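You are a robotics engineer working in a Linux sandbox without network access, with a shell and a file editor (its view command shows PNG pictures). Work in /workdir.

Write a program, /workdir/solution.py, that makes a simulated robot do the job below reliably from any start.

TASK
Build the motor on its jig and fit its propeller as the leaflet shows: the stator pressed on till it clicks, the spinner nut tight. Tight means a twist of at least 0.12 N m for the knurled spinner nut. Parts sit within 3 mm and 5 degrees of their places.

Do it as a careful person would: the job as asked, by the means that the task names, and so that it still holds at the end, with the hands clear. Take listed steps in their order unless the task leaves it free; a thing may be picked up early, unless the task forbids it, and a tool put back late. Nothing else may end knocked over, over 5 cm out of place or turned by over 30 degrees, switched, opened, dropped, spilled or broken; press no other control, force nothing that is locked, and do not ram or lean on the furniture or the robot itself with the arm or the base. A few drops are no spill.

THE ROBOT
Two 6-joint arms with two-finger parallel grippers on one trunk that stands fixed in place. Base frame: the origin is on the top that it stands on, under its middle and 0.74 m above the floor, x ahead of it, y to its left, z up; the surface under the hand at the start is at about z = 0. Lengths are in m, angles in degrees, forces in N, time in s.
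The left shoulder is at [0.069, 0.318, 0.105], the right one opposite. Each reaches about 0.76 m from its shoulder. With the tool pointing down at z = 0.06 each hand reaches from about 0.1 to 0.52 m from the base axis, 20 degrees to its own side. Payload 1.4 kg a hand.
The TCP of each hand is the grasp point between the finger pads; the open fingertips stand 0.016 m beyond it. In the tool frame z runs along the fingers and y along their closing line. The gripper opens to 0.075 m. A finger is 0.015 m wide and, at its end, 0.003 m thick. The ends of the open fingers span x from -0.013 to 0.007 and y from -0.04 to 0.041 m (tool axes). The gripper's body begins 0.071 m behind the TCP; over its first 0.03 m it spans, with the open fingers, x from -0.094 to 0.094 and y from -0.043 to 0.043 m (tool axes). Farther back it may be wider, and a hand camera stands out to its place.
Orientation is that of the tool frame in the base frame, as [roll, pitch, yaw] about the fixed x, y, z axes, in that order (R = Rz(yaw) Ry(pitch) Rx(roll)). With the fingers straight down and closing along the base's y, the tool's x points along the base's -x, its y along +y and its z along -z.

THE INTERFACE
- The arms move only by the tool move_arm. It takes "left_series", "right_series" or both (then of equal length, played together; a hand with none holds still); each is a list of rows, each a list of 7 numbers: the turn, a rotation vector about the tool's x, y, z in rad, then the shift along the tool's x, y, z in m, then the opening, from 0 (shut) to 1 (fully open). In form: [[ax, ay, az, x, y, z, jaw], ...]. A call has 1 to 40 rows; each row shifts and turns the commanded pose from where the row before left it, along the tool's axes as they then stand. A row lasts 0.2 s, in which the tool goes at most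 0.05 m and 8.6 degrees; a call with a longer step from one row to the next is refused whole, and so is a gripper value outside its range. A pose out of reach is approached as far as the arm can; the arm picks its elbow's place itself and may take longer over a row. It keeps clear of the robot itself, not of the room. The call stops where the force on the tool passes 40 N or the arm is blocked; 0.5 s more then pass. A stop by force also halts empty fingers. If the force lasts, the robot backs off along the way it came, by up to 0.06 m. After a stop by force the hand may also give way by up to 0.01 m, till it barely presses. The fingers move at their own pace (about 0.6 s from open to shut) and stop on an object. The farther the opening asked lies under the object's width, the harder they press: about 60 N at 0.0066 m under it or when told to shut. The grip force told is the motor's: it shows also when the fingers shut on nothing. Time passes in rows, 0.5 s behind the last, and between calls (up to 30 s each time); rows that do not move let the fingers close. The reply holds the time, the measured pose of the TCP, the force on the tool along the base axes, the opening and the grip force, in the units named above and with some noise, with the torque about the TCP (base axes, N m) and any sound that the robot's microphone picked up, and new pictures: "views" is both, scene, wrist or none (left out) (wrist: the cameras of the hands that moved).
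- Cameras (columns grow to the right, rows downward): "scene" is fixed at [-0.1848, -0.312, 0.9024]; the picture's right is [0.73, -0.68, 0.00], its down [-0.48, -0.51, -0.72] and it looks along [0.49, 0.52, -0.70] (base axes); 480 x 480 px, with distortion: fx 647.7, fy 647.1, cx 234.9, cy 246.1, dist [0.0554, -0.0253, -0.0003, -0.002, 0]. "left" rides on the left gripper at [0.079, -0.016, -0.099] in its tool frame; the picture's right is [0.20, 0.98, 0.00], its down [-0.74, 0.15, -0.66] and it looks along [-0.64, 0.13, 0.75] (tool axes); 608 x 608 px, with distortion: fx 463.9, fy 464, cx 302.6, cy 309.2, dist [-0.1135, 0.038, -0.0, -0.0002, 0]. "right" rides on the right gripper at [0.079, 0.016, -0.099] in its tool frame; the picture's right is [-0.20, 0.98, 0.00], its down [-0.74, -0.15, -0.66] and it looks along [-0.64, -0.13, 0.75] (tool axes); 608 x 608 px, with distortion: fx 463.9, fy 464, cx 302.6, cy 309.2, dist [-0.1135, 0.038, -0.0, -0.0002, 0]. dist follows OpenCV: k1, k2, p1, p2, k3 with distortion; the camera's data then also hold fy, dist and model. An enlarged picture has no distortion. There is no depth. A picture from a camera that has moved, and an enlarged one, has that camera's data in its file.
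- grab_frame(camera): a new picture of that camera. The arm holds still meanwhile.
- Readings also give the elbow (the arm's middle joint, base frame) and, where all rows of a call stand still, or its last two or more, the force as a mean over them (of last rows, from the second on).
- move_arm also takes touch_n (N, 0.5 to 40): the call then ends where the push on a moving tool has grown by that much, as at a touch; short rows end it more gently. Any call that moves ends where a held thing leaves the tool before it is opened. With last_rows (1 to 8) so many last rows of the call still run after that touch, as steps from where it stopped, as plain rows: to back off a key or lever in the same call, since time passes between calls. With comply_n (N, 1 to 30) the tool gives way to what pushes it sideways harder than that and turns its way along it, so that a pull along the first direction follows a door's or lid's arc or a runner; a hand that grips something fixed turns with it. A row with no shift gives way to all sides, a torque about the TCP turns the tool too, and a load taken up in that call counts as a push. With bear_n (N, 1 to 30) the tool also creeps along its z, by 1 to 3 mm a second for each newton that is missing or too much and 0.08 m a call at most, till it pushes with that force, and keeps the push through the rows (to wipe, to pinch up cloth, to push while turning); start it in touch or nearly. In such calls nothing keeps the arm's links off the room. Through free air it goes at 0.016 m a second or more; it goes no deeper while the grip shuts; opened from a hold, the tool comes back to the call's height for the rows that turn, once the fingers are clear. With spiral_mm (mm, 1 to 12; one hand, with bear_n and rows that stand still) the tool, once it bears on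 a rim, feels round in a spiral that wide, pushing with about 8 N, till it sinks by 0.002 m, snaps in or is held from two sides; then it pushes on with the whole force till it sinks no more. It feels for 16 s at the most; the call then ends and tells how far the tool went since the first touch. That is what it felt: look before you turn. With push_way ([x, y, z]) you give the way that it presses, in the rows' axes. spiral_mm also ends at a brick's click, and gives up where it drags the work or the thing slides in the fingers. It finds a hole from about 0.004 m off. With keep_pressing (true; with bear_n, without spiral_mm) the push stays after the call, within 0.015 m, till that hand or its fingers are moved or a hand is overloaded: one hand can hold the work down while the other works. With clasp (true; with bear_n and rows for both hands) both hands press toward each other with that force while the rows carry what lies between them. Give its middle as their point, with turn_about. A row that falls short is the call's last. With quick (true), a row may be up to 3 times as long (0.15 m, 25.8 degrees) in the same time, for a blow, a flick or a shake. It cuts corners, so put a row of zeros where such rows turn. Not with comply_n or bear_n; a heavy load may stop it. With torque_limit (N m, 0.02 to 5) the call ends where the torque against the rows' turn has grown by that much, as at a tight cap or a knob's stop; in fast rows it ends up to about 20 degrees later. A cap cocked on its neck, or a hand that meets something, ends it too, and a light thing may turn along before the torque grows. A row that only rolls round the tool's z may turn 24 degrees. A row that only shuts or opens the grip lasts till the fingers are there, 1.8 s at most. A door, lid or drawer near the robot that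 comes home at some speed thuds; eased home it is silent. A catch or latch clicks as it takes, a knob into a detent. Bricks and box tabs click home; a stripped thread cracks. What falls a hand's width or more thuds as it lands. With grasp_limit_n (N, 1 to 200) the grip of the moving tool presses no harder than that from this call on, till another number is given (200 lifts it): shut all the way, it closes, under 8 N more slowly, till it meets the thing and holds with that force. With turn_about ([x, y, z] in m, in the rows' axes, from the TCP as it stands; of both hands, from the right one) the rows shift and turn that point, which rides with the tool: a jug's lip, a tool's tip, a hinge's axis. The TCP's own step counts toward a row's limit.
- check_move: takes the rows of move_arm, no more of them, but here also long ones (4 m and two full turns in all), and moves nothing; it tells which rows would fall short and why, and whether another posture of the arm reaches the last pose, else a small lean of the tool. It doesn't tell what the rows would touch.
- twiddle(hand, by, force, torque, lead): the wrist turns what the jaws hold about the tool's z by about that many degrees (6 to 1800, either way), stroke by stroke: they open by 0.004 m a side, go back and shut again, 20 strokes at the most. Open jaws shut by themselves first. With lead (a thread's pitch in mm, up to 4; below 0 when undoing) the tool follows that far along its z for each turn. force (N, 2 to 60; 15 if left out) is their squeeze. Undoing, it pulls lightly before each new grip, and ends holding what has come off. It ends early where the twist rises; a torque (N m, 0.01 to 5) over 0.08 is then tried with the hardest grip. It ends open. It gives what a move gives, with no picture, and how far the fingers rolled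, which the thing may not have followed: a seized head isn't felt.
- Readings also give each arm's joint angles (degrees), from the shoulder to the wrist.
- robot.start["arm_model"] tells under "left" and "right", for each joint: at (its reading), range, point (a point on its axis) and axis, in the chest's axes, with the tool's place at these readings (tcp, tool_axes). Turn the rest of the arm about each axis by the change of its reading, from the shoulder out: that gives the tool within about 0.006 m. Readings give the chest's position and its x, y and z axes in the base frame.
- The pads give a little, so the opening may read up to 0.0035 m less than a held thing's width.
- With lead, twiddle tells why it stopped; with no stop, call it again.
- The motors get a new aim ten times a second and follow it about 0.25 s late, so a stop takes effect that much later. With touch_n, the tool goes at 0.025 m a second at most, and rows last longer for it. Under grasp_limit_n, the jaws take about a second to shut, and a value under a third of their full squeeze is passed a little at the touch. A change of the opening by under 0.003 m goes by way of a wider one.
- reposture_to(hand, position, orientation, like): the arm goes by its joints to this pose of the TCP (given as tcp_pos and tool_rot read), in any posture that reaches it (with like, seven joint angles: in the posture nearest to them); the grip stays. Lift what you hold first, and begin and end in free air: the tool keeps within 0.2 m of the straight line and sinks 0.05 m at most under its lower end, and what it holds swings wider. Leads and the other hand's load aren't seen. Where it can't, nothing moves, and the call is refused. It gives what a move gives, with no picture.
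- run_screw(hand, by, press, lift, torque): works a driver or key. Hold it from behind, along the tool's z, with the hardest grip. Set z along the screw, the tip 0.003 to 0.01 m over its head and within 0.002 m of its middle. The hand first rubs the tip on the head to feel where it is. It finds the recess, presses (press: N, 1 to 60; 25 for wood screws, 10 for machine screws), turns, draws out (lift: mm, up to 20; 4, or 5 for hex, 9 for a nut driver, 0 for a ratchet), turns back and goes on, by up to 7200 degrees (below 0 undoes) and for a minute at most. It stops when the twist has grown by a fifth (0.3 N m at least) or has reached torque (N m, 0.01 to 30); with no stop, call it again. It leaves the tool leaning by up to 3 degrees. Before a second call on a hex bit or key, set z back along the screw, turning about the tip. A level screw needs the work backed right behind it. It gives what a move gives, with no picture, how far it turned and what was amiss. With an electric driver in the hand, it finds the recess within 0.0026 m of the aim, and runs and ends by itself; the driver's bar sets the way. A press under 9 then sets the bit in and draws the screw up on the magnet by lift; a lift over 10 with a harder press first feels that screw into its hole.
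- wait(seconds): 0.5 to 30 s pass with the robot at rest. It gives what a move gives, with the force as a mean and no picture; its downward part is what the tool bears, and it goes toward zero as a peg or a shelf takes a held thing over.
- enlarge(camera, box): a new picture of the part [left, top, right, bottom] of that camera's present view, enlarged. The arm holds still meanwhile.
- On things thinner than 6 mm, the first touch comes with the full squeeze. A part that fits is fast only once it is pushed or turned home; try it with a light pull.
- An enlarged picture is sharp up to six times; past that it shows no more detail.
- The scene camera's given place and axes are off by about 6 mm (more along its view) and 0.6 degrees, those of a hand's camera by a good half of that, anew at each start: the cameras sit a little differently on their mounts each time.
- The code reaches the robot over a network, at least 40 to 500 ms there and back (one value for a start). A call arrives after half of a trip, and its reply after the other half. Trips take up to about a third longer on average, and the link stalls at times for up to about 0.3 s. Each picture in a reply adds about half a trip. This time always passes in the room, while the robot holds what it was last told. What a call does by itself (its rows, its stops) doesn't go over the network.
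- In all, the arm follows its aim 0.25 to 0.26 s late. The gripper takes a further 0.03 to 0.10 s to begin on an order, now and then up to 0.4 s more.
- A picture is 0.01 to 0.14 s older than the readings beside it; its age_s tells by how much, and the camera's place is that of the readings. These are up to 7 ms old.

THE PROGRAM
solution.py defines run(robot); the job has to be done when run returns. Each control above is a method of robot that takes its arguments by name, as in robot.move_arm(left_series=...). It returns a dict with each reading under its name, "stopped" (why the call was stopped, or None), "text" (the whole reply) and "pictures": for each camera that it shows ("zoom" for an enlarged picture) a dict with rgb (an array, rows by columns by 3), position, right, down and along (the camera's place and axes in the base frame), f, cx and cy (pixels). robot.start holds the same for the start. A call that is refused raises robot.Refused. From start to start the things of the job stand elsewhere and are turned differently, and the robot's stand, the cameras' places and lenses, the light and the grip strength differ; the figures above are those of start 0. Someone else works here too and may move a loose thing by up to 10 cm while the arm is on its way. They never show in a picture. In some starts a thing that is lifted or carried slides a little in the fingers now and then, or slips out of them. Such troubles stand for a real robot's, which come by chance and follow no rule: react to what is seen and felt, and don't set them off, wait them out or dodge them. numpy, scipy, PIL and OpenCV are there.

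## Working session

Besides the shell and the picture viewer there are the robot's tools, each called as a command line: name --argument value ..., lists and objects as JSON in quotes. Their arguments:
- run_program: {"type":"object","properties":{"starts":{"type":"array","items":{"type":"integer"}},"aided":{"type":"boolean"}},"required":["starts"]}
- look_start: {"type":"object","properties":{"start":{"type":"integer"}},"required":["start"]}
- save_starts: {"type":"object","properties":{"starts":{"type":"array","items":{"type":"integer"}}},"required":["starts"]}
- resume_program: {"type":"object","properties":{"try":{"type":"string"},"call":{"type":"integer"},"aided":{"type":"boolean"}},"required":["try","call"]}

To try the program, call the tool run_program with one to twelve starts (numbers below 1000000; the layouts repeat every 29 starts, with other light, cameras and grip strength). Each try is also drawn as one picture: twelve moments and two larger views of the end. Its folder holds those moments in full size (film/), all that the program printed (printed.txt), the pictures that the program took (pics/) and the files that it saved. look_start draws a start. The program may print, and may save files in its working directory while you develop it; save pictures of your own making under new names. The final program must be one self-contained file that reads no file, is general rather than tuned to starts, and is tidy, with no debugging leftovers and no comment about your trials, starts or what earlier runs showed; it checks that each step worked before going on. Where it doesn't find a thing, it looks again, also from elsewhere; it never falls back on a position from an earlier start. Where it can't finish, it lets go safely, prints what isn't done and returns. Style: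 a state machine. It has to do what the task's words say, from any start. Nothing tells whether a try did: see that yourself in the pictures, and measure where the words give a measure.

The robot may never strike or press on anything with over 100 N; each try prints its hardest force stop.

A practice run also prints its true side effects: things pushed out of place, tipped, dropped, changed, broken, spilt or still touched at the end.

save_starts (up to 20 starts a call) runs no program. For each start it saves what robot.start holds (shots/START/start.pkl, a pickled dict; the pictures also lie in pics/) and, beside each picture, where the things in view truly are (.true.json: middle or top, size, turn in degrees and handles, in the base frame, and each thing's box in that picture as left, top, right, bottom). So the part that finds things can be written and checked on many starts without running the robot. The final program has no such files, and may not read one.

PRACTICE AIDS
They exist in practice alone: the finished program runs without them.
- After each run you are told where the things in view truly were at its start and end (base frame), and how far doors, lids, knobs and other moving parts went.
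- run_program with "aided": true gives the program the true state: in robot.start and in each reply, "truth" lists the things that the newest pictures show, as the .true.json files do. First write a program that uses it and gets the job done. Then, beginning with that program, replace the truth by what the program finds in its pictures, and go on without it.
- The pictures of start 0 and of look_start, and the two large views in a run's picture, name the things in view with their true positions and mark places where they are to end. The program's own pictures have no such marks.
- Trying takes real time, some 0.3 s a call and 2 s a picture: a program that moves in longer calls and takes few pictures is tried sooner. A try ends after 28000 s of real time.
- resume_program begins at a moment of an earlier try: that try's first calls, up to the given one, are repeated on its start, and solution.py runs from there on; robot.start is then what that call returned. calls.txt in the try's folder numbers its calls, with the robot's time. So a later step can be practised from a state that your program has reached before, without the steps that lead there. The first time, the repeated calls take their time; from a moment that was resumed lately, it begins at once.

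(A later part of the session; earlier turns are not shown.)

```bash
cd /workdir && ls && wc -l src/* xd.py xe.py e14.py e15.py e16.py && cat src/a_geom.py
```

```text
__pycache__
dev.py
e1.py
e10.py
e11.py
e12.py
e13.py
e14.py
e15.py
e16.py
e2.py
e3.py
e4.py
e5.py
e6.py
e7.py
e8.py
e9.py
kin_test.py
mk.sh
mont.py
pics
runs
shots
solution.py
src
start0
t1.py
t10.py
t11.py
t12.py
t13.py
t14.py
t15.py
t16.py
t17.py
t18.py
t19.py
t2.py
t20.py
t21.py
t22.py
t23.py
t24.py
t3.py
t4.py
t5.py
t6.py
t7.py
t8.py
t9.py
v
xd.py
xe.py
xl.py
xlib.py
  119 src/a_geom.py
  345 src/b_vision.py
  117 src/c_shapes.py
  134 src/d_arm.py
   18 xd.py
  151 xe.py
   74 e14.py
   68 e15.py
   33 e16.py
 1059 total
import cv2
import numpy as np
from scipy.spatial import ConvexHull
from scipy.spatial.transform import Rotation

MM = 1e-3
DEG = np.pi / 180
UP = np.array([0.0, 0.0, 1.0])


# ---------------------------------------------------------------- rigid poses

def pose(position=(0, 0, 0), rotation=None):
    out = np.eye(4)
    out[:3, 3] = position
    if rotation is not None:
        out[:3, :3] = rotation
    return out


def spin(vector):
    return cv2.Rodrigues(np.asarray(vector, float))[0]


def spin_vector(rotation):
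    return Rotation.from_matrix(rotation).as_rotvec()


def upright(x, y, z, yaw=0.0):
    return pose((x, y, z), spin(UP * yaw))


def inverse(frame):
    return pose(-frame[:3, :3].T @ frame[:3, 3], frame[:3, :3].T)


def carry(frame, points):
    return np.asarray(points, float) @ frame[:3, :3].T + frame[:3, 3]


def shifted(frame, offset):
    return pose(frame[:3, 3] + offset, frame[:3, :3])


def unit(vector):
    return vector / (np.linalg.norm(vector, axis=-1, keepdims=True) + 1e-12)


def turn_between(a, b):
    axis = np.cross(a, b)
    return spin(unit(axis) * np.arctan2(np.linalg.norm(axis), np.dot(a, b)))


def wrap(angle, period=2 * np.pi):
    return (angle + period / 2) % period - period / 2


def heading(frame):
    return np.arctan2(frame[1, 0], frame[0, 0])


def fingers_down(yaw, lean=0.0):
    """Tool axes with the camera facing along yaw and the fingers leaning that way."""
    return spin(UP * yaw) @ spin((0, -lean, 0)) @ np.diag([-1.0, 1.0, -1.0])


# ---------------------------------------------------------------- kinematics

UPPER_ARM, FOREARM, FOREARM_BEND = 0.264, 0.25224, 13.76 * DEG
SHOULDER_OUT, WRIST_LINK, HAND_LENGTH, FINGER_OFFSET = 0.02, 0.074, 0.1663, 0.044
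JOINT_LOW = np.array([-148, -88, 2, -88, -88, -118]) * DEG
JOINT_HIGH = np.array([148, 118, 150, 88, 88, 118]) * DEG


def to_polar(base, tool):
    """Azimuth, radius and height of the wrist about the arm's base; pitch, swing and roll."""
    x, z = tool[:3, 0], tool[:3, 2]
    wrist = tool[:3, 3] - FINGER_OFFSET * x - HAND_LENGTH * z - base
    azimuth = np.arctan2(wrist[1], wrist[0])
    out = np.array([np.cos(azimuth), np.sin(azimuth), 0.0])
    swing = np.arcsin(np.clip(z[1] * out[0] - z[0] * out[1], -1, 1))
    pitch = np.arctan2(z @ out, z[2]) % (2 * np.pi)
    rest = np.cos(pitch) * out - np.sin(pitch) * UP
    roll = np.arctan2(np.linalg.det([z, rest, x]), x @ rest)
    return np.array([azimuth, np.hypot(wrist[0], wrist[1]), wrist[2], pitch, swing, roll])


def from_polar(base, polar):
    azimuth, radius, height, pitch, swing, roll = polar
    axes = spin(UP * azimuth) @ spin((0, pitch, 0)) @ spin((-swing, 0, 0)) @ spin(UP * roll)
    wrist = base + (radius * np.cos(azimuth), radius * np.sin(azimuth), height)
    return pose(wrist + FINGER_OFFSET * axes[:, 0] + HAND_LENGTH * axes[:, 2], axes)


def polar_joints(polar):
    """Joint angles of a polar pose, and how much farther the arm could stretch."""
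    azimuth, radius, height, pitch, swing, roll = polar
    out = radius - SHOULDER_OUT - WRIST_LINK * np.sin(pitch)
    up = height - WRIST_LINK * np.cos(pitch)
    span = np.hypot(out, up)
    bend = np.arccos(np.clip((span ** 2 - UPPER_ARM ** 2 - FOREARM ** 2) / (2 * UPPER_ARM * FOREARM), -1, 1))
    shoulder = np.arctan2(out, up) - np.arctan2(FOREARM * np.sin(bend), UPPER_ARM + FOREARM * np.cos(bend))
    elbow = bend + FOREARM_BEND
    return np.array([azimuth, shoulder, elbow, pitch - shoulder - elbow, swing, roll]), UPPER_ARM + FOREARM - span


def joints_polar(joints):
    azimuth, shoulder, elbow, wrist, swing, roll = joints
    forearm, pitch = shoulder + elbow - FOREARM_BEND, shoulder + elbow + wrist
    radius = SHOULDER_OUT + UPPER_ARM * np.sin(shoulder) + FOREARM * np.sin(forearm) + WRIST_LINK * np.sin(pitch)
    height = UPPER_ARM * np.cos(shoulder) + FOREARM * np.cos(forearm) + WRIST_LINK * np.cos(pitch)
    return np.array([azimuth, radius, height, pitch, swing, roll])


def polar_slack(polar):
    """Room to the nearest limit, counted in degrees or in millimetres of stretch."""
    joints, stretch = polar_joints(polar + (0, 0, 0.012, 0, 0, 0))
    return min(np.min(joints - JOINT_LOW) / DEG, np.min(JOINT_HIGH - joints) / DEG, stretch / MM)
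```

```bash
cd /workdir && cat src/b_vision.py
```

```text
# ---------------------------------------------------------------- pictures

CHANNELS = np.float32([[0.0, 0.0, 0.0], [1 / 3, 1 / 3, 1 / 3], [1.0, -1.0, 0.0], [0.5, 0.5, -1.0]])
ANY, LIGHT, WARM, YELLOW = 0, 1, 2, 3
BOTH, NEAR, FAR = 0, 1, -1
BINS = 16


class View:
    """A picture with its lens, placed by frame in whatever frame the caller works in."""

    def __init__(self, picture, frame=None):
        self.rgb = np.asarray(picture['rgb'])
        self.size = self.rgb.shape[0]
        self.focal = np.array([picture['f'], picture.get('fy', picture['f'])], float)
        self.centre = np.array([picture['cx'], picture['cy']], float) - 0.5
        self.dist = np.asarray(picture.get('dist', np.zeros(5)), float)
        if frame is None:
            axes = np.stack([picture['right'], picture['down'], picture['along']], axis=1)
            frame = pose(picture['position'], Rotation.from_matrix(axes).as_matrix())
        self.frame = frame
        self.smooth = cv2.GaussianBlur(self.rgb.astype(np.float32), (0, 0), 0.9)
        self.maps = {}

    @property
    def eye(self):
        return self.frame[:3, 3]

    def project(self, points):
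        local = (points - self.eye) @ self.frame[:3, :3]
        flat = np.clip(local[..., :2] / np.maximum(local[..., 2:], 1e-3), -3, 3)
        if self.dist.any():
            k1, k2, p1, p2 = self.dist[:4]
            x, y = flat[..., :1], flat[..., 1:]
            r2 = np.minimum(x * x + y * y, 1.2)
            flat = flat * (1 + r2 * (k1 + k2 * r2) + 2 * p1 * y + 2 * p2 * x) + r2 * np.array([p2, p1])
        return flat * self.focal + self.centre

    def rays(self, pixels):
        flat = (np.asarray(pixels, float) - self.centre) / self.focal
        flat = cv2.undistortPoints(flat.reshape(-1, 1, 2), np.eye(3), self.dist).reshape(flat.shape)
        return np.concatenate([flat, np.ones(flat.shape[:-1] + (1,))], -1) @ self.frame[:3, :3].T

    def on_plane(self, pixels, height):
        rays = self.rays(pixels)
        return self.eye + rays * ((height - self.eye[2]) / np.minimum(rays[..., 2:], -1e-3))

    def scale(self, point):
        """Pixels per metre at that point."""
        return self.focal[0] / max((point - self.eye) @ self.frame[:3, 2], 0.02)

    def shows(self, pixels, margin=2):
        return np.all((pixels >= margin) & (pixels <= self.size - 1 - margin), axis=-1)

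    def colours(self, pixels):
        grid = np.float32(pixels).reshape(-1, pixels.shape[-2], 2)
        out = cv2.remap(self.smooth, grid, None, cv2.INTER_LINEAR, borderMode=cv2.BORDER_REPLICATE)
        return out.reshape(pixels.shape[:-1] + (3,))

    def edge_maps(self, shrink):
        """For each channel and direction, how clearly an edge runs through each pixel."""
        if shrink not in self.maps:
            size = self.size // shrink
            small = cv2.resize(self.smooth[:size * shrink, :size * shrink], (size, size), interpolation=cv2.INTER_AREA)
            level = cv2.blur(small.mean(2), (5, 5)) + 25
            gx, gy = (cv2.Sobel(small, cv2.CV_32F, *way, scale=0.25) / level[..., None] for way in ((1, 0), (0, 1)))
            maps = np.zeros((len(CHANNELS), BINS, size, size), np.uint8)
            for k in range(BINS // 2):
                c, s = np.cos(2 * np.pi * k / BINS), np.sin(2 * np.pi * k / BINS)
                across, along = np.float32(c) * gx + np.float32(s) * gy, np.float32(c) * gy - np.float32(s) * gx
                for channel in range(len(CHANNELS)):
                    step, slant = response(across, channel), np.abs(response(along, channel))
                    for index, signed in ((k, step), (k + BINS // 2, step if channel == ANY else -step)):
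                        clear = np.maximum(signed - 1.5 * slant, 0)
                        maps[channel, index] = 255 * clear / (clear + 0.05)
            self.maps[shrink] = maps
        return self.maps[shrink]


def response(change, channel):
    if channel == ANY:
        return np.sqrt(np.einsum('...i,...i->...', change, change) / 2)
    return change @ CHANNELS[channel]


# ---------------------------------------------------------------- shapes

class Barrel:
    """An upright solid or hollow cylinder that hides what lies behind it."""

    def __init__(self, outer, bottom, top, inner=0.0, at=(0.0, 0.0)):
        self.outer, self.bottom, self.top, self.inner = outer * MM, bottom * MM, top * MM, inner * MM
        self.at = np.array([*at, 0.0]) * MM

    def hides(self, points, eye):
        start, way = points - self.at, eye - points
        rise = np.where(np.abs(way[:, 2]) < 1e-9, 1e-9, way[:, 2])
        cuts = np.sort([(self.bottom - start[:, 2]) / rise, (self.top - start[:, 2]) / rise], axis=0)
        first, last = np.maximum(cuts[0], 0), np.minimum(cuts[1], 1)
        start, way = start[:, :2], way[:, :2]
        nearest = np.clip(-(start * way).sum(1) / ((way * way).sum(1) + 1e-12), first, last)
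        radii = [np.linalg.norm(start + way * t[:, None], axis=1) for t in (nearest, first, last)]
        return (last > first) & (radii[0] < self.outer) & (np.maximum(radii[1], radii[2]) > self.inner)


class Hull:
    """A convex solid that hides what lies behind it."""

    def __init__(self, corners):
        self.planes = np.unique(np.round(ConvexHull(np.asarray(corners, float) * MM).equations, 7), axis=0)

    def hides(self, points, eye):
        height = points @ self.planes[:, :3].T + self.planes[:, 3]
        rate = (eye - points) @ self.planes[:, :3].T
        cut = -height / np.where(np.abs(rate) < 1e-12, 1e-12, rate)
        return np.where(rate < 0, cut, 0).max(1).clip(0) < np.where(rate >= 0, cut, 1).min(1).clip(None, 1)


class Raised:
    """The solids of a shape, raised by some millimetres."""

    def __init__(self, shape, lift):
        self.shape, self.lift = shape, UP * lift * MM

    def hides(self, points, eye):
        return self.shape.hides(points - self.lift, eye - self.lift)


def block(xs, ys, zs):
    return Hull([(x, y, z) for x in xs for y in ys for z in zs])


class Shape:
    """The edges, solids and coloured faces of a thing. It is built in millimetres.

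    An edge's channel names what is stronger on its inner side; below zero, on its outer side.
    An edge marked NEAR or FAR counts only where its outer side faces toward or away from the eye.
    """

    def __init__(self, pitch, symmetry=0.0):
        self.pitch, self.symmetry = pitch, symmetry
        self.edges, self.flanks, self.solids, self.faces = [], [], [], []

    def edge(self, points, tangents, outward, channel, weight, side=BOTH):
        rows = np.broadcast_arrays(points * MM, tangents, outward, np.array([[channel, weight, side]]))
        self.edges.append(np.concatenate(rows, axis=1))
        return self

    def circle(self, radius, height, channel=ANY, at=(0.0, 0.0), arc=(0, 360), weight=1.0, side=BOTH):
        span = (arc[1] - arc[0]) * DEG
        count = int(max(radius * span / self.pitch, 2 * span))
        angle = arc[0] * DEG + span * (np.arange(count) + 0.5) / count
        outward = np.stack([np.cos(angle), np.sin(angle), 0 * angle], axis=1)
        return self.edge(outward * radius + (*at, height), np.cross(UP, outward), outward, channel, weight, side)

    def line(self, start, end, channel=ANY, outward=None, weight=1.0, side=BOTH):
        start, end = np.array(start, float), np.array(end, float)
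        count = int(max(np.linalg.norm(end - start) / self.pitch, 2))
        points = start + (end - start) * ((np.arange(count) + 0.5) / count)[:, None]
        tangent = unit(end - start)
        outward = np.cross(tangent, UP) if outward is None else outward
        return self.edge(points, tangent, outward, channel, weight, side)

    def outline(self, corners, height, channel=ANY, weight=1.0, side=BOTH):
        for start, end in zip(corners, [*corners[1:], corners[0]]):
            self.line((*start, height), (*end, height), channel, weight=weight, side=side)
        return self

    def flank(self, low, high, channel=ANY, at=(0.0, 0.0), weight=1.0):
        """The two sides of a cone or cylinder between two (radius, height) pairs."""
        self.flanks.append((np.array([low, high]) * MM, np.array([*at, 0.0]) * MM, channel, weight))
        return self

    def solid(self, *solids):
        self.solids += solids
        return self

    def face(self, paint, radius, height, count=16, at=(0.0, 0.0), phase=0.0):
        angle = phase * DEG + np.arange(count) * 2 * np.pi / count
        ring = np.stack([np.cos(angle), np.sin(angle), 0 * angle], axis=1)
        self.faces.append((paint, (ring * radius + (*at, height)) * MM))
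        return self

    def include(self, other, lift):
        """Take over the edges and solids of another shape, raised by lift."""
        self.edges += [rows + np.eye(12)[2] * lift * MM for rows in other.edges]
        self.flanks += [(ends + (0, lift * MM), *rest) for ends, *rest in other.flanks]
        return self.solid(Raised(other, lift))

    @property
    def radius(self):
        return max(np.hypot(rows[:, 0], rows[:, 1]).max() for rows in self.edges)

    def hides(self, points, eye):
        hidden = np.zeros(len(points), bool)
        for solid in self.solids:
            hidden |= solid.hides(points, eye)
        return hidden

    def edges_from(self, eye):
        """Rows of point, tangent, outward way, channel and weight, with the flanks as seen from eye."""
        rows = list(self.edges)
        for ((r0, z0), (r1, z1)), at, channel, weight in self.flanks:
            offset = eye - at
            apart = (r0 + (r1 - r0) * (offset[2] - z0) / (z1 - z0)) / max(np.hypot(offset[0], offset[1]), 1e-6)
            if abs(apart) < 0.95:
                count = int(max((z1 - z0) / MM / self.pitch, 2))
                along = ((np.arange(count) + 0.5) / count)[:, None]
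                for angle in np.arctan2(offset[1], offset[0]) + np.arccos(apart) * np.array([-1, 1]):
                    outward = np.array([np.cos(angle), np.sin(angle), 0.0])
                    start, end = at + outward * r0 + UP * z0, at + outward * r1 + UP * z1
                    parts = start + (end - start) * along, unit(end - start), outward, np.array([channel, weight, BOTH])
                    rows.append(np.concatenate(np.broadcast_arrays(*parts), axis=1))
        rows = np.concatenate(rows)
        return rows[rows[:, 11] * (unit(eye - rows[:, :3]) * rows[:, 6:9]).sum(1) >= 0]


def hidden_by(screens, points, eye):
    """Which points are out of sight behind the (shape, frame) pairs."""
    hidden = np.zeros(len(points), bool)
    for shape, frame in screens:
        back = inverse(frame)
        hidden |= shape.hides(carry(back, points), carry(back, eye))
    return hidden


class Trace:
    """The edge points of a shape that a view should show, and how they lie in the picture."""

    def __init__(self, view, shape, frame, screens=(), margin=3):
        rows = shape.edges_from(carry(inverse(frame), view.eye))
        points = carry(frame, rows[:, :3])
        pixels = view.project(points)
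        lifted = points + 0.4 * MM * unit(view.eye - points)
        facing = ~hidden_by([(shape, frame)], lifted, view.eye)
        keep = facing & view.shows(pixels, margin) & ~hidden_by(screens, lifted, view.eye)
        self.share = rows[keep, 10].sum() / max(rows[facing, 10].sum(), 1e-6)
        rows, self.points, self.pixels = rows[keep], points[keep], pixels[keep]
        self.local, self.channel, self.weight = rows[:, :3], rows[:, 9].astype(int), rows[:, 10]
        self.along = unit(view.project(self.points + 1e-5 * rows[:, 3:6] @ frame[:3, :3].T) - self.pixels)
        outward = view.project(self.points + 1e-5 * rows[:, 6:9] @ frame[:3, :3].T) - self.pixels
        normal = self.along[:, ::-1] * (1, -1)
        flip = ((normal * outward).sum(1) > 0) == (self.channel >= 0)
        self.normal = np.where(flip[:, None], -normal, normal)
        self.channel = np.abs(self.channel)

    def search(self, view, reach):
        """Offset in pixels along each normal to the likeliest edge within reach, and its clearness."""
        stride = max(1.0, reach / 10)
        steps = np.arange(-np.ceil(reach / stride) - 2, np.ceil(reach / stride) + 3) * stride
        line = self.pixels[:, None] + self.normal[:, None] * steps[None, :, None]
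        profile = sum(view.colours(line + side * self.along[:, None]) for side in (-1.5, 0, 1.5)) / 3
        change = (profile[:, 2:] - profile[:, :-2]) / (profile.mean((1, 2)) + 25)[:, None, None]
        strength = np.zeros(change.shape[:2])
        for channel in np.unique(self.channel):
            strength[self.channel == channel] = response(change[self.channel == channel], channel)
        before, middle, after = strength[:, :-2], strength[:, 1:-1], strength[:, 2:]
        peak = (middle >= before) & (middle > after) & (middle > 0.012)
        offsets = steps[2:-2] + stride * 0.5 * (after - before) / np.maximum(2 * middle - before - after, 1e-6)
        clear = np.where(peak, middle / (np.abs(middle) + 0.05), 0)
        best = (clear * np.exp(-0.5 * (np.clip(offsets / reach, -9, 9) / 0.7) ** 2)).argmax(1)
        rows = np.arange(len(best))
        return np.where(peak[rows, best], offsets[rows, best], 0), clear[rows, best]


def scan(view, shape, frames, offsets, screens=(), grain=1.0 * MM, count=1):
    """Try each frame at each offset against the picture's edges; gives the best few that lie apart."""
    shrink = int(np.clip(round(grain * view.scale(frames[0][:3, 3])), 1, 16))
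    maps, table = view.edge_maps(shrink), np.zeros((len(frames), len(offsets)))
    for row, frame in zip(table, frames):
        trace = Trace(view, shape, frame, screens, margin=-20)
        if len(trace.points) < 12:
            continue
        pick = np.unique(np.linspace(0, len(trace.points) - 1, 140).astype(int))
        way = np.round(np.arctan2(trace.normal[pick, 1], trace.normal[pick, 0]) * BINS / (2 * np.pi)).astype(int) % BINS
        pixels = view.project(np.float32(trace.points[pick][None] + offsets[:, None]))
        cells = np.clip(((pixels + 0.5) / shrink).astype(int), 0, maps.shape[-1] - 1)
        found = maps[trace.channel[pick], way, cells[..., 1], cells[..., 0]] * view.shows(pixels)
        row[:] = found @ trace.weight[pick] / (255 * trace.weight[pick].sum())
    best, spots = [], view.project(frames[0][:3, 3] + offsets)
    for _ in range(count):
        row, column = np.unravel_index(table.argmax(), table.shape)
        best.append(shifted(frames[row], offsets[column]))
        table[row, np.linalg.norm(spots - spots[column], axis=1) < 1.6 * shrink] = 0
    return best


def lattice(reach, step, heights=(0.0,)):
    ticks = np.arange(-np.ceil(reach / step), np.ceil(reach / step) + 1) * step
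    return np.array([(x, y, z) for x in ticks for y in ticks for z in heights if np.hypot(x, y) <= reach + step])


def nudged(frame, step):
    return pose(frame[:3, 3] + step[:3], spin(step[3:]) @ frame[:3, :3])


def fit(views, shape, frame, slack, screens=(), reach=1.5 * MM, prior=None):
    """Move frame till the shape's edges lie on the pictures' edges.

    slack is how far it is expected to differ from prior: three shifts and three turns.
    Gives the frame, how well its visible edges were found (0 to 1), and the share that is visible.
    """
    prior = frame if prior is None else prior
    stiffness = 1 / np.asarray(slack, float) ** 2
    support = share = 0.0
    for shrink in (1.0, 1.0, 0.7, 0.5, 0.35, 0.25, 0.2):
        rows = []
        for view in views:
            trace = Trace(view, shape, frame, screens)
            if len(trace.points) >= 8:
                span = max(reach * shrink * view.scale(frame[:3, 3]), 2.5)
                offsets, clear = trace.search(view, span)
                rows.append((view, trace, trace.pixels + trace.normal * offsets[:, None], clear, span))
        if not rows:
            return frame, 0.0, 0.0
        for _ in range(3):
            drift = np.concatenate([frame[:3, 3] - prior[:3, 3], spin_vector(frame[:3, :3] @ prior[:3, :3].T)])
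            normal, pull, found = np.diag(stiffness), -stiffness * drift, []
            for view, trace, targets, clear, span in rows:
                points = carry(frame, trace.local)
                pixels = view.project(points)
                miss = ((targets - pixels) * trace.normal).sum(1)
                slope = ((view.project(points + 1e-5 * np.eye(3)[:, None]) - pixels) * trace.normal).sum(2).T / 1e-5
                slope = np.concatenate([slope, np.cross(points - frame[:3, 3], slope)], axis=1)
                weight = trace.weight * clear / (1 + (miss / (0.3 * span)) ** 2) ** 2
                weight = weight * min(1.0, 60 / len(miss)) / (0.25 * span) ** 2
                normal, pull = normal + (slope.T * weight) @ slope, pull + (slope.T * weight) @ miss
                close = np.exp(-0.5 * (miss / max(0.15 * MM * view.scale(frame[:3, 3]), 0.8)) ** 2)
                found.append(np.average(close * np.minimum(2 * clear, 1), weights=trace.weight))
            frame = nudged(frame, np.linalg.solve(normal, pull))
        support, share = float(np.mean(found)), max(row[1].share for row in rows)
    return frame, support, share



def locate(view, shape, guesses, spread, slack, screens=()):
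    """Search for the shape within spread of the guessed frames, then fit it."""
    origin = guesses[0][:3, 3]
    grain = float(np.clip(shape.radius / 25, spread / 16, max(spread / 16, 1.5 * MM)))
    rung = grain * np.linalg.norm(view.eye - origin) / shape.radius
    depths = np.outer(np.arange(-round(slack[2] / rung), round(slack[2] / rung) + 1) * rung, unit(view.eye - origin))
    offsets = (lattice(spread, grain)[None] + depths[:, None]).reshape(-1, 3)
    starts = scan(view, shape, guesses, offsets, screens, grain, count=3)
    return max((fit([view], shape, start, slack, screens, 1.5 * grain) for start in starts), key=lambda found: found[1])
```

```bash
cd /workdir && cat src/c_shapes.py src/d_arm.py
```

```text
# ---------------------------------------------------------------- the gripper

def fingertips():
    """The outline of the fully open fingertips, in the tool's frame."""
    shape = Shape(0.4)
    for side in (-1, 1):
        inward = np.array([0.0, -side, 0.0])
        for start, end, outward, weight in (
                ((4.25, 0.0, 14.7), (-4.05, 0.0, 14.7), inward, 2),
                ((-7.05, 0.0, 13.06), (-20.98, 0.05, -2.3), inward, 1),
                ((5.57, 3.18, 12.7), (5.5, 6.06, -3.3), -inward, 1),
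                ((5.05, 0.15, 14.7), (5.05, 0.75, 14.7), UP, 5),
                ((5.25, 1.3, 15.2), (5.25, 1.9, 15.2), UP, 5)):
            ends = [(x, side * (37.5 + y), z) for x, y, z in (start, end)]
            shape.line(*ends, -LIGHT, outward, weight)
    return shape


def gripper(opening):
    """What the fingers and the palm hide from the hand's camera, in the tool's frame."""
    shape = Shape(1.0).solid(block((-100, 30), (-100, 100), (-110, -64)))
    tip = [(6, -0.3, 15.8), (-6, -0.3, 15.8), (6, 3.5, 15.8), (-6, 3.5, 15.8)]
    knee = [(7.5, -0.3, -12), (-29, -0.3, -12), (7.5, 8.5, -12), (-29, 8.5, -12)]
    root = [(13, 0, -66), (-64, 0, -66), (13, 30, -66), (-64, 30, -66)]
    for side in (-1, 1):
        for corners in (tip + knee, knee + root):
            shape.solid(Hull([(x, side * (opening / MM / 2 + y), z) for x, y, z in corners]))
    return shape


# ---------------------------------------------------------------- the parts, each with z = 0 at its underside

def turned(angle, x, y, z):
    c, s = np.cos(angle * DEG), np.sin(angle * DEG)
    return c * x - s * y, s * x + c * y, z


def square(half):
    return [(half, -half), (half, half), (-half, half), (-half, -half)]


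def jig_shape():
    shape = Shape(2.5, 90).outline(square(59.7), 6.6, -LIGHT, side=FAR).flank((42, 10), (42, 32), YELLOW)
    shape.circle(42.0, 34.0, YELLOW, side=FAR).circle(42.1, 34.6, LIGHT, side=NEAR, weight=0.5)
    shape.circle(42.0, 8.0, LIGHT, side=NEAR)
    for at in square(49.5):
        shape.circle(3.86, 8.4, LIGHT, at)
    for angle in range(0, 360, 90):
        shape.flank((2.1, 36), (2.1, 41), -YELLOW, turned(angle, 33, 0, 0)[:2])
    return shape.solid(Barrel(41.5, 8, 33.5), block((-59, 59), (-59, 59), (0, 7)))


def foot_shape(rim=ANY, holes=True):
    shape = Shape(1.5, 90).circle(12.47, 27.65).circle(9.71, 27.05).flank((12.47, 14), (12.47, 26))
    shape.circle(14.5, 11.1, side=FAR).flank((14.5, 5), (14.5, 9))
    for angle in range(0, 360, 90):
        hole = turned(angle, 33, 0, 0)[:2]
        if holes:
            shape.circle(2.32, 4, ANY, hole, weight=2)
        shape.circle(6.35, 4, rim, hole, (angle - 85, angle + 85)).circle(21.94, 4, rim, arc=(angle + 22, angle + 68))
        shape.line(turned(angle, 22, -6.5, 4), turned(angle, 33, -6.5, 4), rim)
        shape.line(turned(angle, 33, 6.5, 4), turned(angle, 22, 6.5, 4), rim)
    shape.solid(block((-38, 38), (-6, 6), (0, 3.6)), block((-6, 6), (-38, 38), (0, 3.6)))
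    return shape.solid(Barrel(12.1, 0, 27.4, 10.2), Barrel(14.1, 0, 10.8, 10.2), Barrel(21.5, 0, 3.6))


def seat_shape():
    return jig_shape().include(foot_shape(-YELLOW, holes=False), 35)


def bearing_shape():
    shape = Shape(0.6).circle(8.0, 5.9, WARM).circle(5.41, 5.9, -WARM)
    shape.circle(9.21, 6.3, side=FAR).circle(9.5, 0.58, side=NEAR).flank((9.5, 0.6), (9.5, 5.4))
    return shape.solid(Barrel(9.2, 0, 5.6, 3.8))


def spacer_shape():
    shape = Shape(0.6).circle(9.5, 7.7, YELLOW, side=FAR).circle(9.5, 0.3, YELLOW, side=NEAR)
    shape.circle(6.57, 7.7, side=NEAR).flank((9.4, 0.6), (9.4, 7.4), YELLOW)
    return shape.solid(Barrel(9.2, 0, 7.5, 6.7))


def stator_shape():
    shape = Shape(1.0, 30).circle(14.75, 14, weight=0.5).circle(12.85, 13.95).circle(12.85, 0.45, side=FAR)
    for angle in range(0, 360, 30):
        shape.line(turned(angle, 22.3, -4, 12.26), turned(angle, 22.3, 4, 12.26), side=NEAR)
        shape.line(turned(angle, 20.5, -3, 13.75), turned(angle, 20.5, 3, 13.75), WARM)
        shape.line(turned(angle, 14.95, 2.5, 13.75), turned(angle, 14.95, -2.5, 13.75), WARM)
    return shape.solid(Barrel(20.0, 0, 13.5, 13.2), Barrel(21.9, 1, 12, 13.2))


def bell_shape():
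    shape = Shape(1.5, 60).circle(27, 28, side=FAR).circle(27, 16.4, side=NEAR).flank((27, 1), (27, 27))
    shape.circle(11.06, 31.8).flank((3.1, 34), (3.1, 50), WARM, weight=2)
    for angle in range(0, 360, 60):
        shape.circle(4.94, 28, ANY, turned(angle, 17.6, 0, 0)[:2])
    return shape.solid(Barrel(26.6, 0, 27.5), Barrel(10.6, 27, 31.4), Barrel(2.6, 30, 51))


def propeller_shape():
    shape = Shape(0.6, 180).circle(11.2, 9.9, side=NEAR).circle(3.4, 9.6)
    for arc in ((-45, 45), (135, 225)):
        shape.circle(11.2, 9.7, -LIGHT, arc=arc, side=FAR).circle(11.0, 0.0, -LIGHT, arc=arc, side=NEAR)
    return shape.solid(Barrel(10.7, 0, 9.5, 3.7))


def washer_shape():
    shape = Shape(0.6).circle(11.09, 4.7, WARM, side=FAR).circle(11.09, 0.37, WARM, side=NEAR)
    shape.circle(3.26, 4.7, side=NEAR).flank((11, 0.6), (11, 4.4), WARM)
    return shape.solid(Barrel(10.7, 0, 4.5, 3.7))


def nut_shape():
    shape = Shape(0.8).circle(11, 12, side=NEAR).circle(11, 0.0, side=NEAR).flank((11, 1), (11, 11))
    shape.flank((11, 12), (9.14, 17)).flank((9.14, 17), (7.2, 21.5)).circle(2.0, 26.3)
    return shape.solid(Barrel(10.5, 0, 11.5), Barrel(8.5, 11, 17), Barrel(6, 17, 21))


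# ---------------------------------------------------------------- the arms

FULL_OPENING = 0.075
FINGERTIP = 15.8 * MM


class Trouble(Exception):
    """A step did not work out."""


class Link:
    """The robot, with its newest readings."""

    def __init__(self, robot):
        self.robot, self.state = robot, dict(robot.start)

    def call(self, control, **arguments):
        try:
            reply = getattr(self.robot, control)(**arguments)
        except self.robot.Refused as refusal:
            raise Trouble(f'{control} was refused: {refusal}') from refusal
        self.state.update(reply)
        return reply


class Arm:
    """One arm with its camera. Tool poses are the readings, corrected for the wrist's joint offsets."""

    def __init__(self, link, side):
        self.link, self.side = link, side
        self.base = np.array([0.06, 0.3 if side == 'left' else -0.3, 0.105])
        self.opening = min(self.reading('grip_width'), FULL_OPENING)
        self.offsets = np.zeros(6)
        self.lens = View(link.call('grab_frame', camera=side)['pictures'][side])
        self.mount = inverse(self.read_pose()) @ self.lens.frame

    def reading(self, name):
        return self.link.state[f'{self.side}_{name}']

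    def read_pose(self):
        return pose(self.reading('tcp_pos'), Rotation.from_euler('xyz', self.reading('tool_rot'), degrees=True).as_matrix())

    def corrected(self, read):
        return from_polar(self.base, to_polar(self.base, read) + self.offsets)

    def polar(self, tool):
        """The polar pose that the motors read when the tool is there."""
        return to_polar(self.base, tool) - self.offsets

    @property
    def tool(self):
        return self.corrected(self.read_pose())

    def azimuth(self, point):
        return np.arctan2(point[1] - self.base[1], point[0] - self.base[0])

    def slack(self, tool):
        return polar_slack(self.polar(tool))

    # -- moving

    def play(self, rows, **options):
        rows = [[*map(float, row), float(self.opening / FULL_OPENING)] for row in rows]
        for first in range(0, len(rows), 40):
            reply = self.link.call('move_arm', **{f'{self.side}_series': rows[first:first + 40]}, **options)
            if reply['stopped']:
                break
        return reply

    def rows_to(self, goals, stride=0.035):
        """Rows that lead from the measured pose through the goals, sweeping about the arm's base."""
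        rows, here, start = [], self.read_pose(), self.polar(self.tool)
        for goal in goals:
            end = self.polar(goal)
            trial = [from_polar(self.base, polar) for polar in np.linspace(start, end, 9)]
            steps = [inverse(a) @ b for a, b in zip(trial, trial[1:])]
            count = 8 * max(max(np.linalg.norm(step[:3, 3]) / stride,
                                np.linalg.norm(spin_vector(step[:3, :3])) / (7.5 * DEG)) for step in steps)
            for polar in np.linspace(start, end, int(count) + 2)[1:]:
                there = from_polar(self.base, polar)
                step, here = inverse(here) @ there, there
                rows.append([*spin_vector(step[:3, :3]), *step[:3, 3]])
            start = end
        return rows

    def move(self, *goals, stride=0.035, **options):
        return self.play(self.rows_to(goals, stride), **options)

    def ease(self, goal, across=0.5 * MM, along=0.5 * MM, tries=10):
        """Work the tool onto goal against the joints' friction."""
        for _ in range(tries):
            miss = goal[:3, 3] - self.tool[:3, 3]
            if np.hypot(miss[0], miss[1]) < across and abs(miss[2]) < along:
                return True
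            self.move(goal, stride=0.01)
        return False

    def set_jaws(self, opening, **options):
        self.opening = float(np.clip(opening, 0, FULL_OPENING))
        return self.play([np.zeros(6)], **options)

    # -- looking

    def screens(self):
        return [(gripper(self.reading('grip_width')), self.tool)]

    def look(self):
        return View(self.link.call('grab_frame', camera=self.side)['pictures'][self.side], self.tool @ self.mount)

    def look_at(self, point, radius):
        """An enlarged picture that takes in a ball of that radius about the point."""
        self.lens.frame, size = self.tool @ self.mount, self.lens.size
        half = np.clip(radius * self.lens.scale(point), size / 11, size / 2)
        middle = np.clip(self.lens.project(point), half, size - half)
        box = [int(edge) for edge in (*(middle - half), *(middle + half))]
        return View(self.link.call('enlarge', camera=self.side, box=box)['pictures']['zoom'], self.lens.frame)

    def calibrate_camera(self):
        """Find where the camera sits on the hand from its view of the open fingertips."""
        self.set_jaws(FULL_OPENING)
        tips = [carry(self.tool, (-0.003, side * FULL_OPENING / 2, 0.008)) for side in (-1, 1)]
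        views = [self.look_at(tip, 0.017) for tip in tips]
        for view in views:
            view.frame = self.mount
        shape, depths = fingertips(), np.arange(-14, 15) * 0.7 * MM
        found = scan(views[0], shape, [pose()], lattice(0.011, 0.5 * MM, depths), grain=0.4 * MM)[0]
        ray = unit(carry(found, (0, -FULL_OPENING / 2, 0.014)) - self.mount[:3, 3])
        found = scan(views[1], shape, [found], np.outer(np.arange(-80, 81) * 0.25 * MM, ray), grain=0.4 * MM)[0]
        found, support, _ = fit(views, shape, found, (0.005,) * 3 + (0.002,) * 3, reach=0.8 * MM, prior=pose())
        if support > 0.5:
            self.mount = inverse(found) @ self.mount
        return support > 0.5
```

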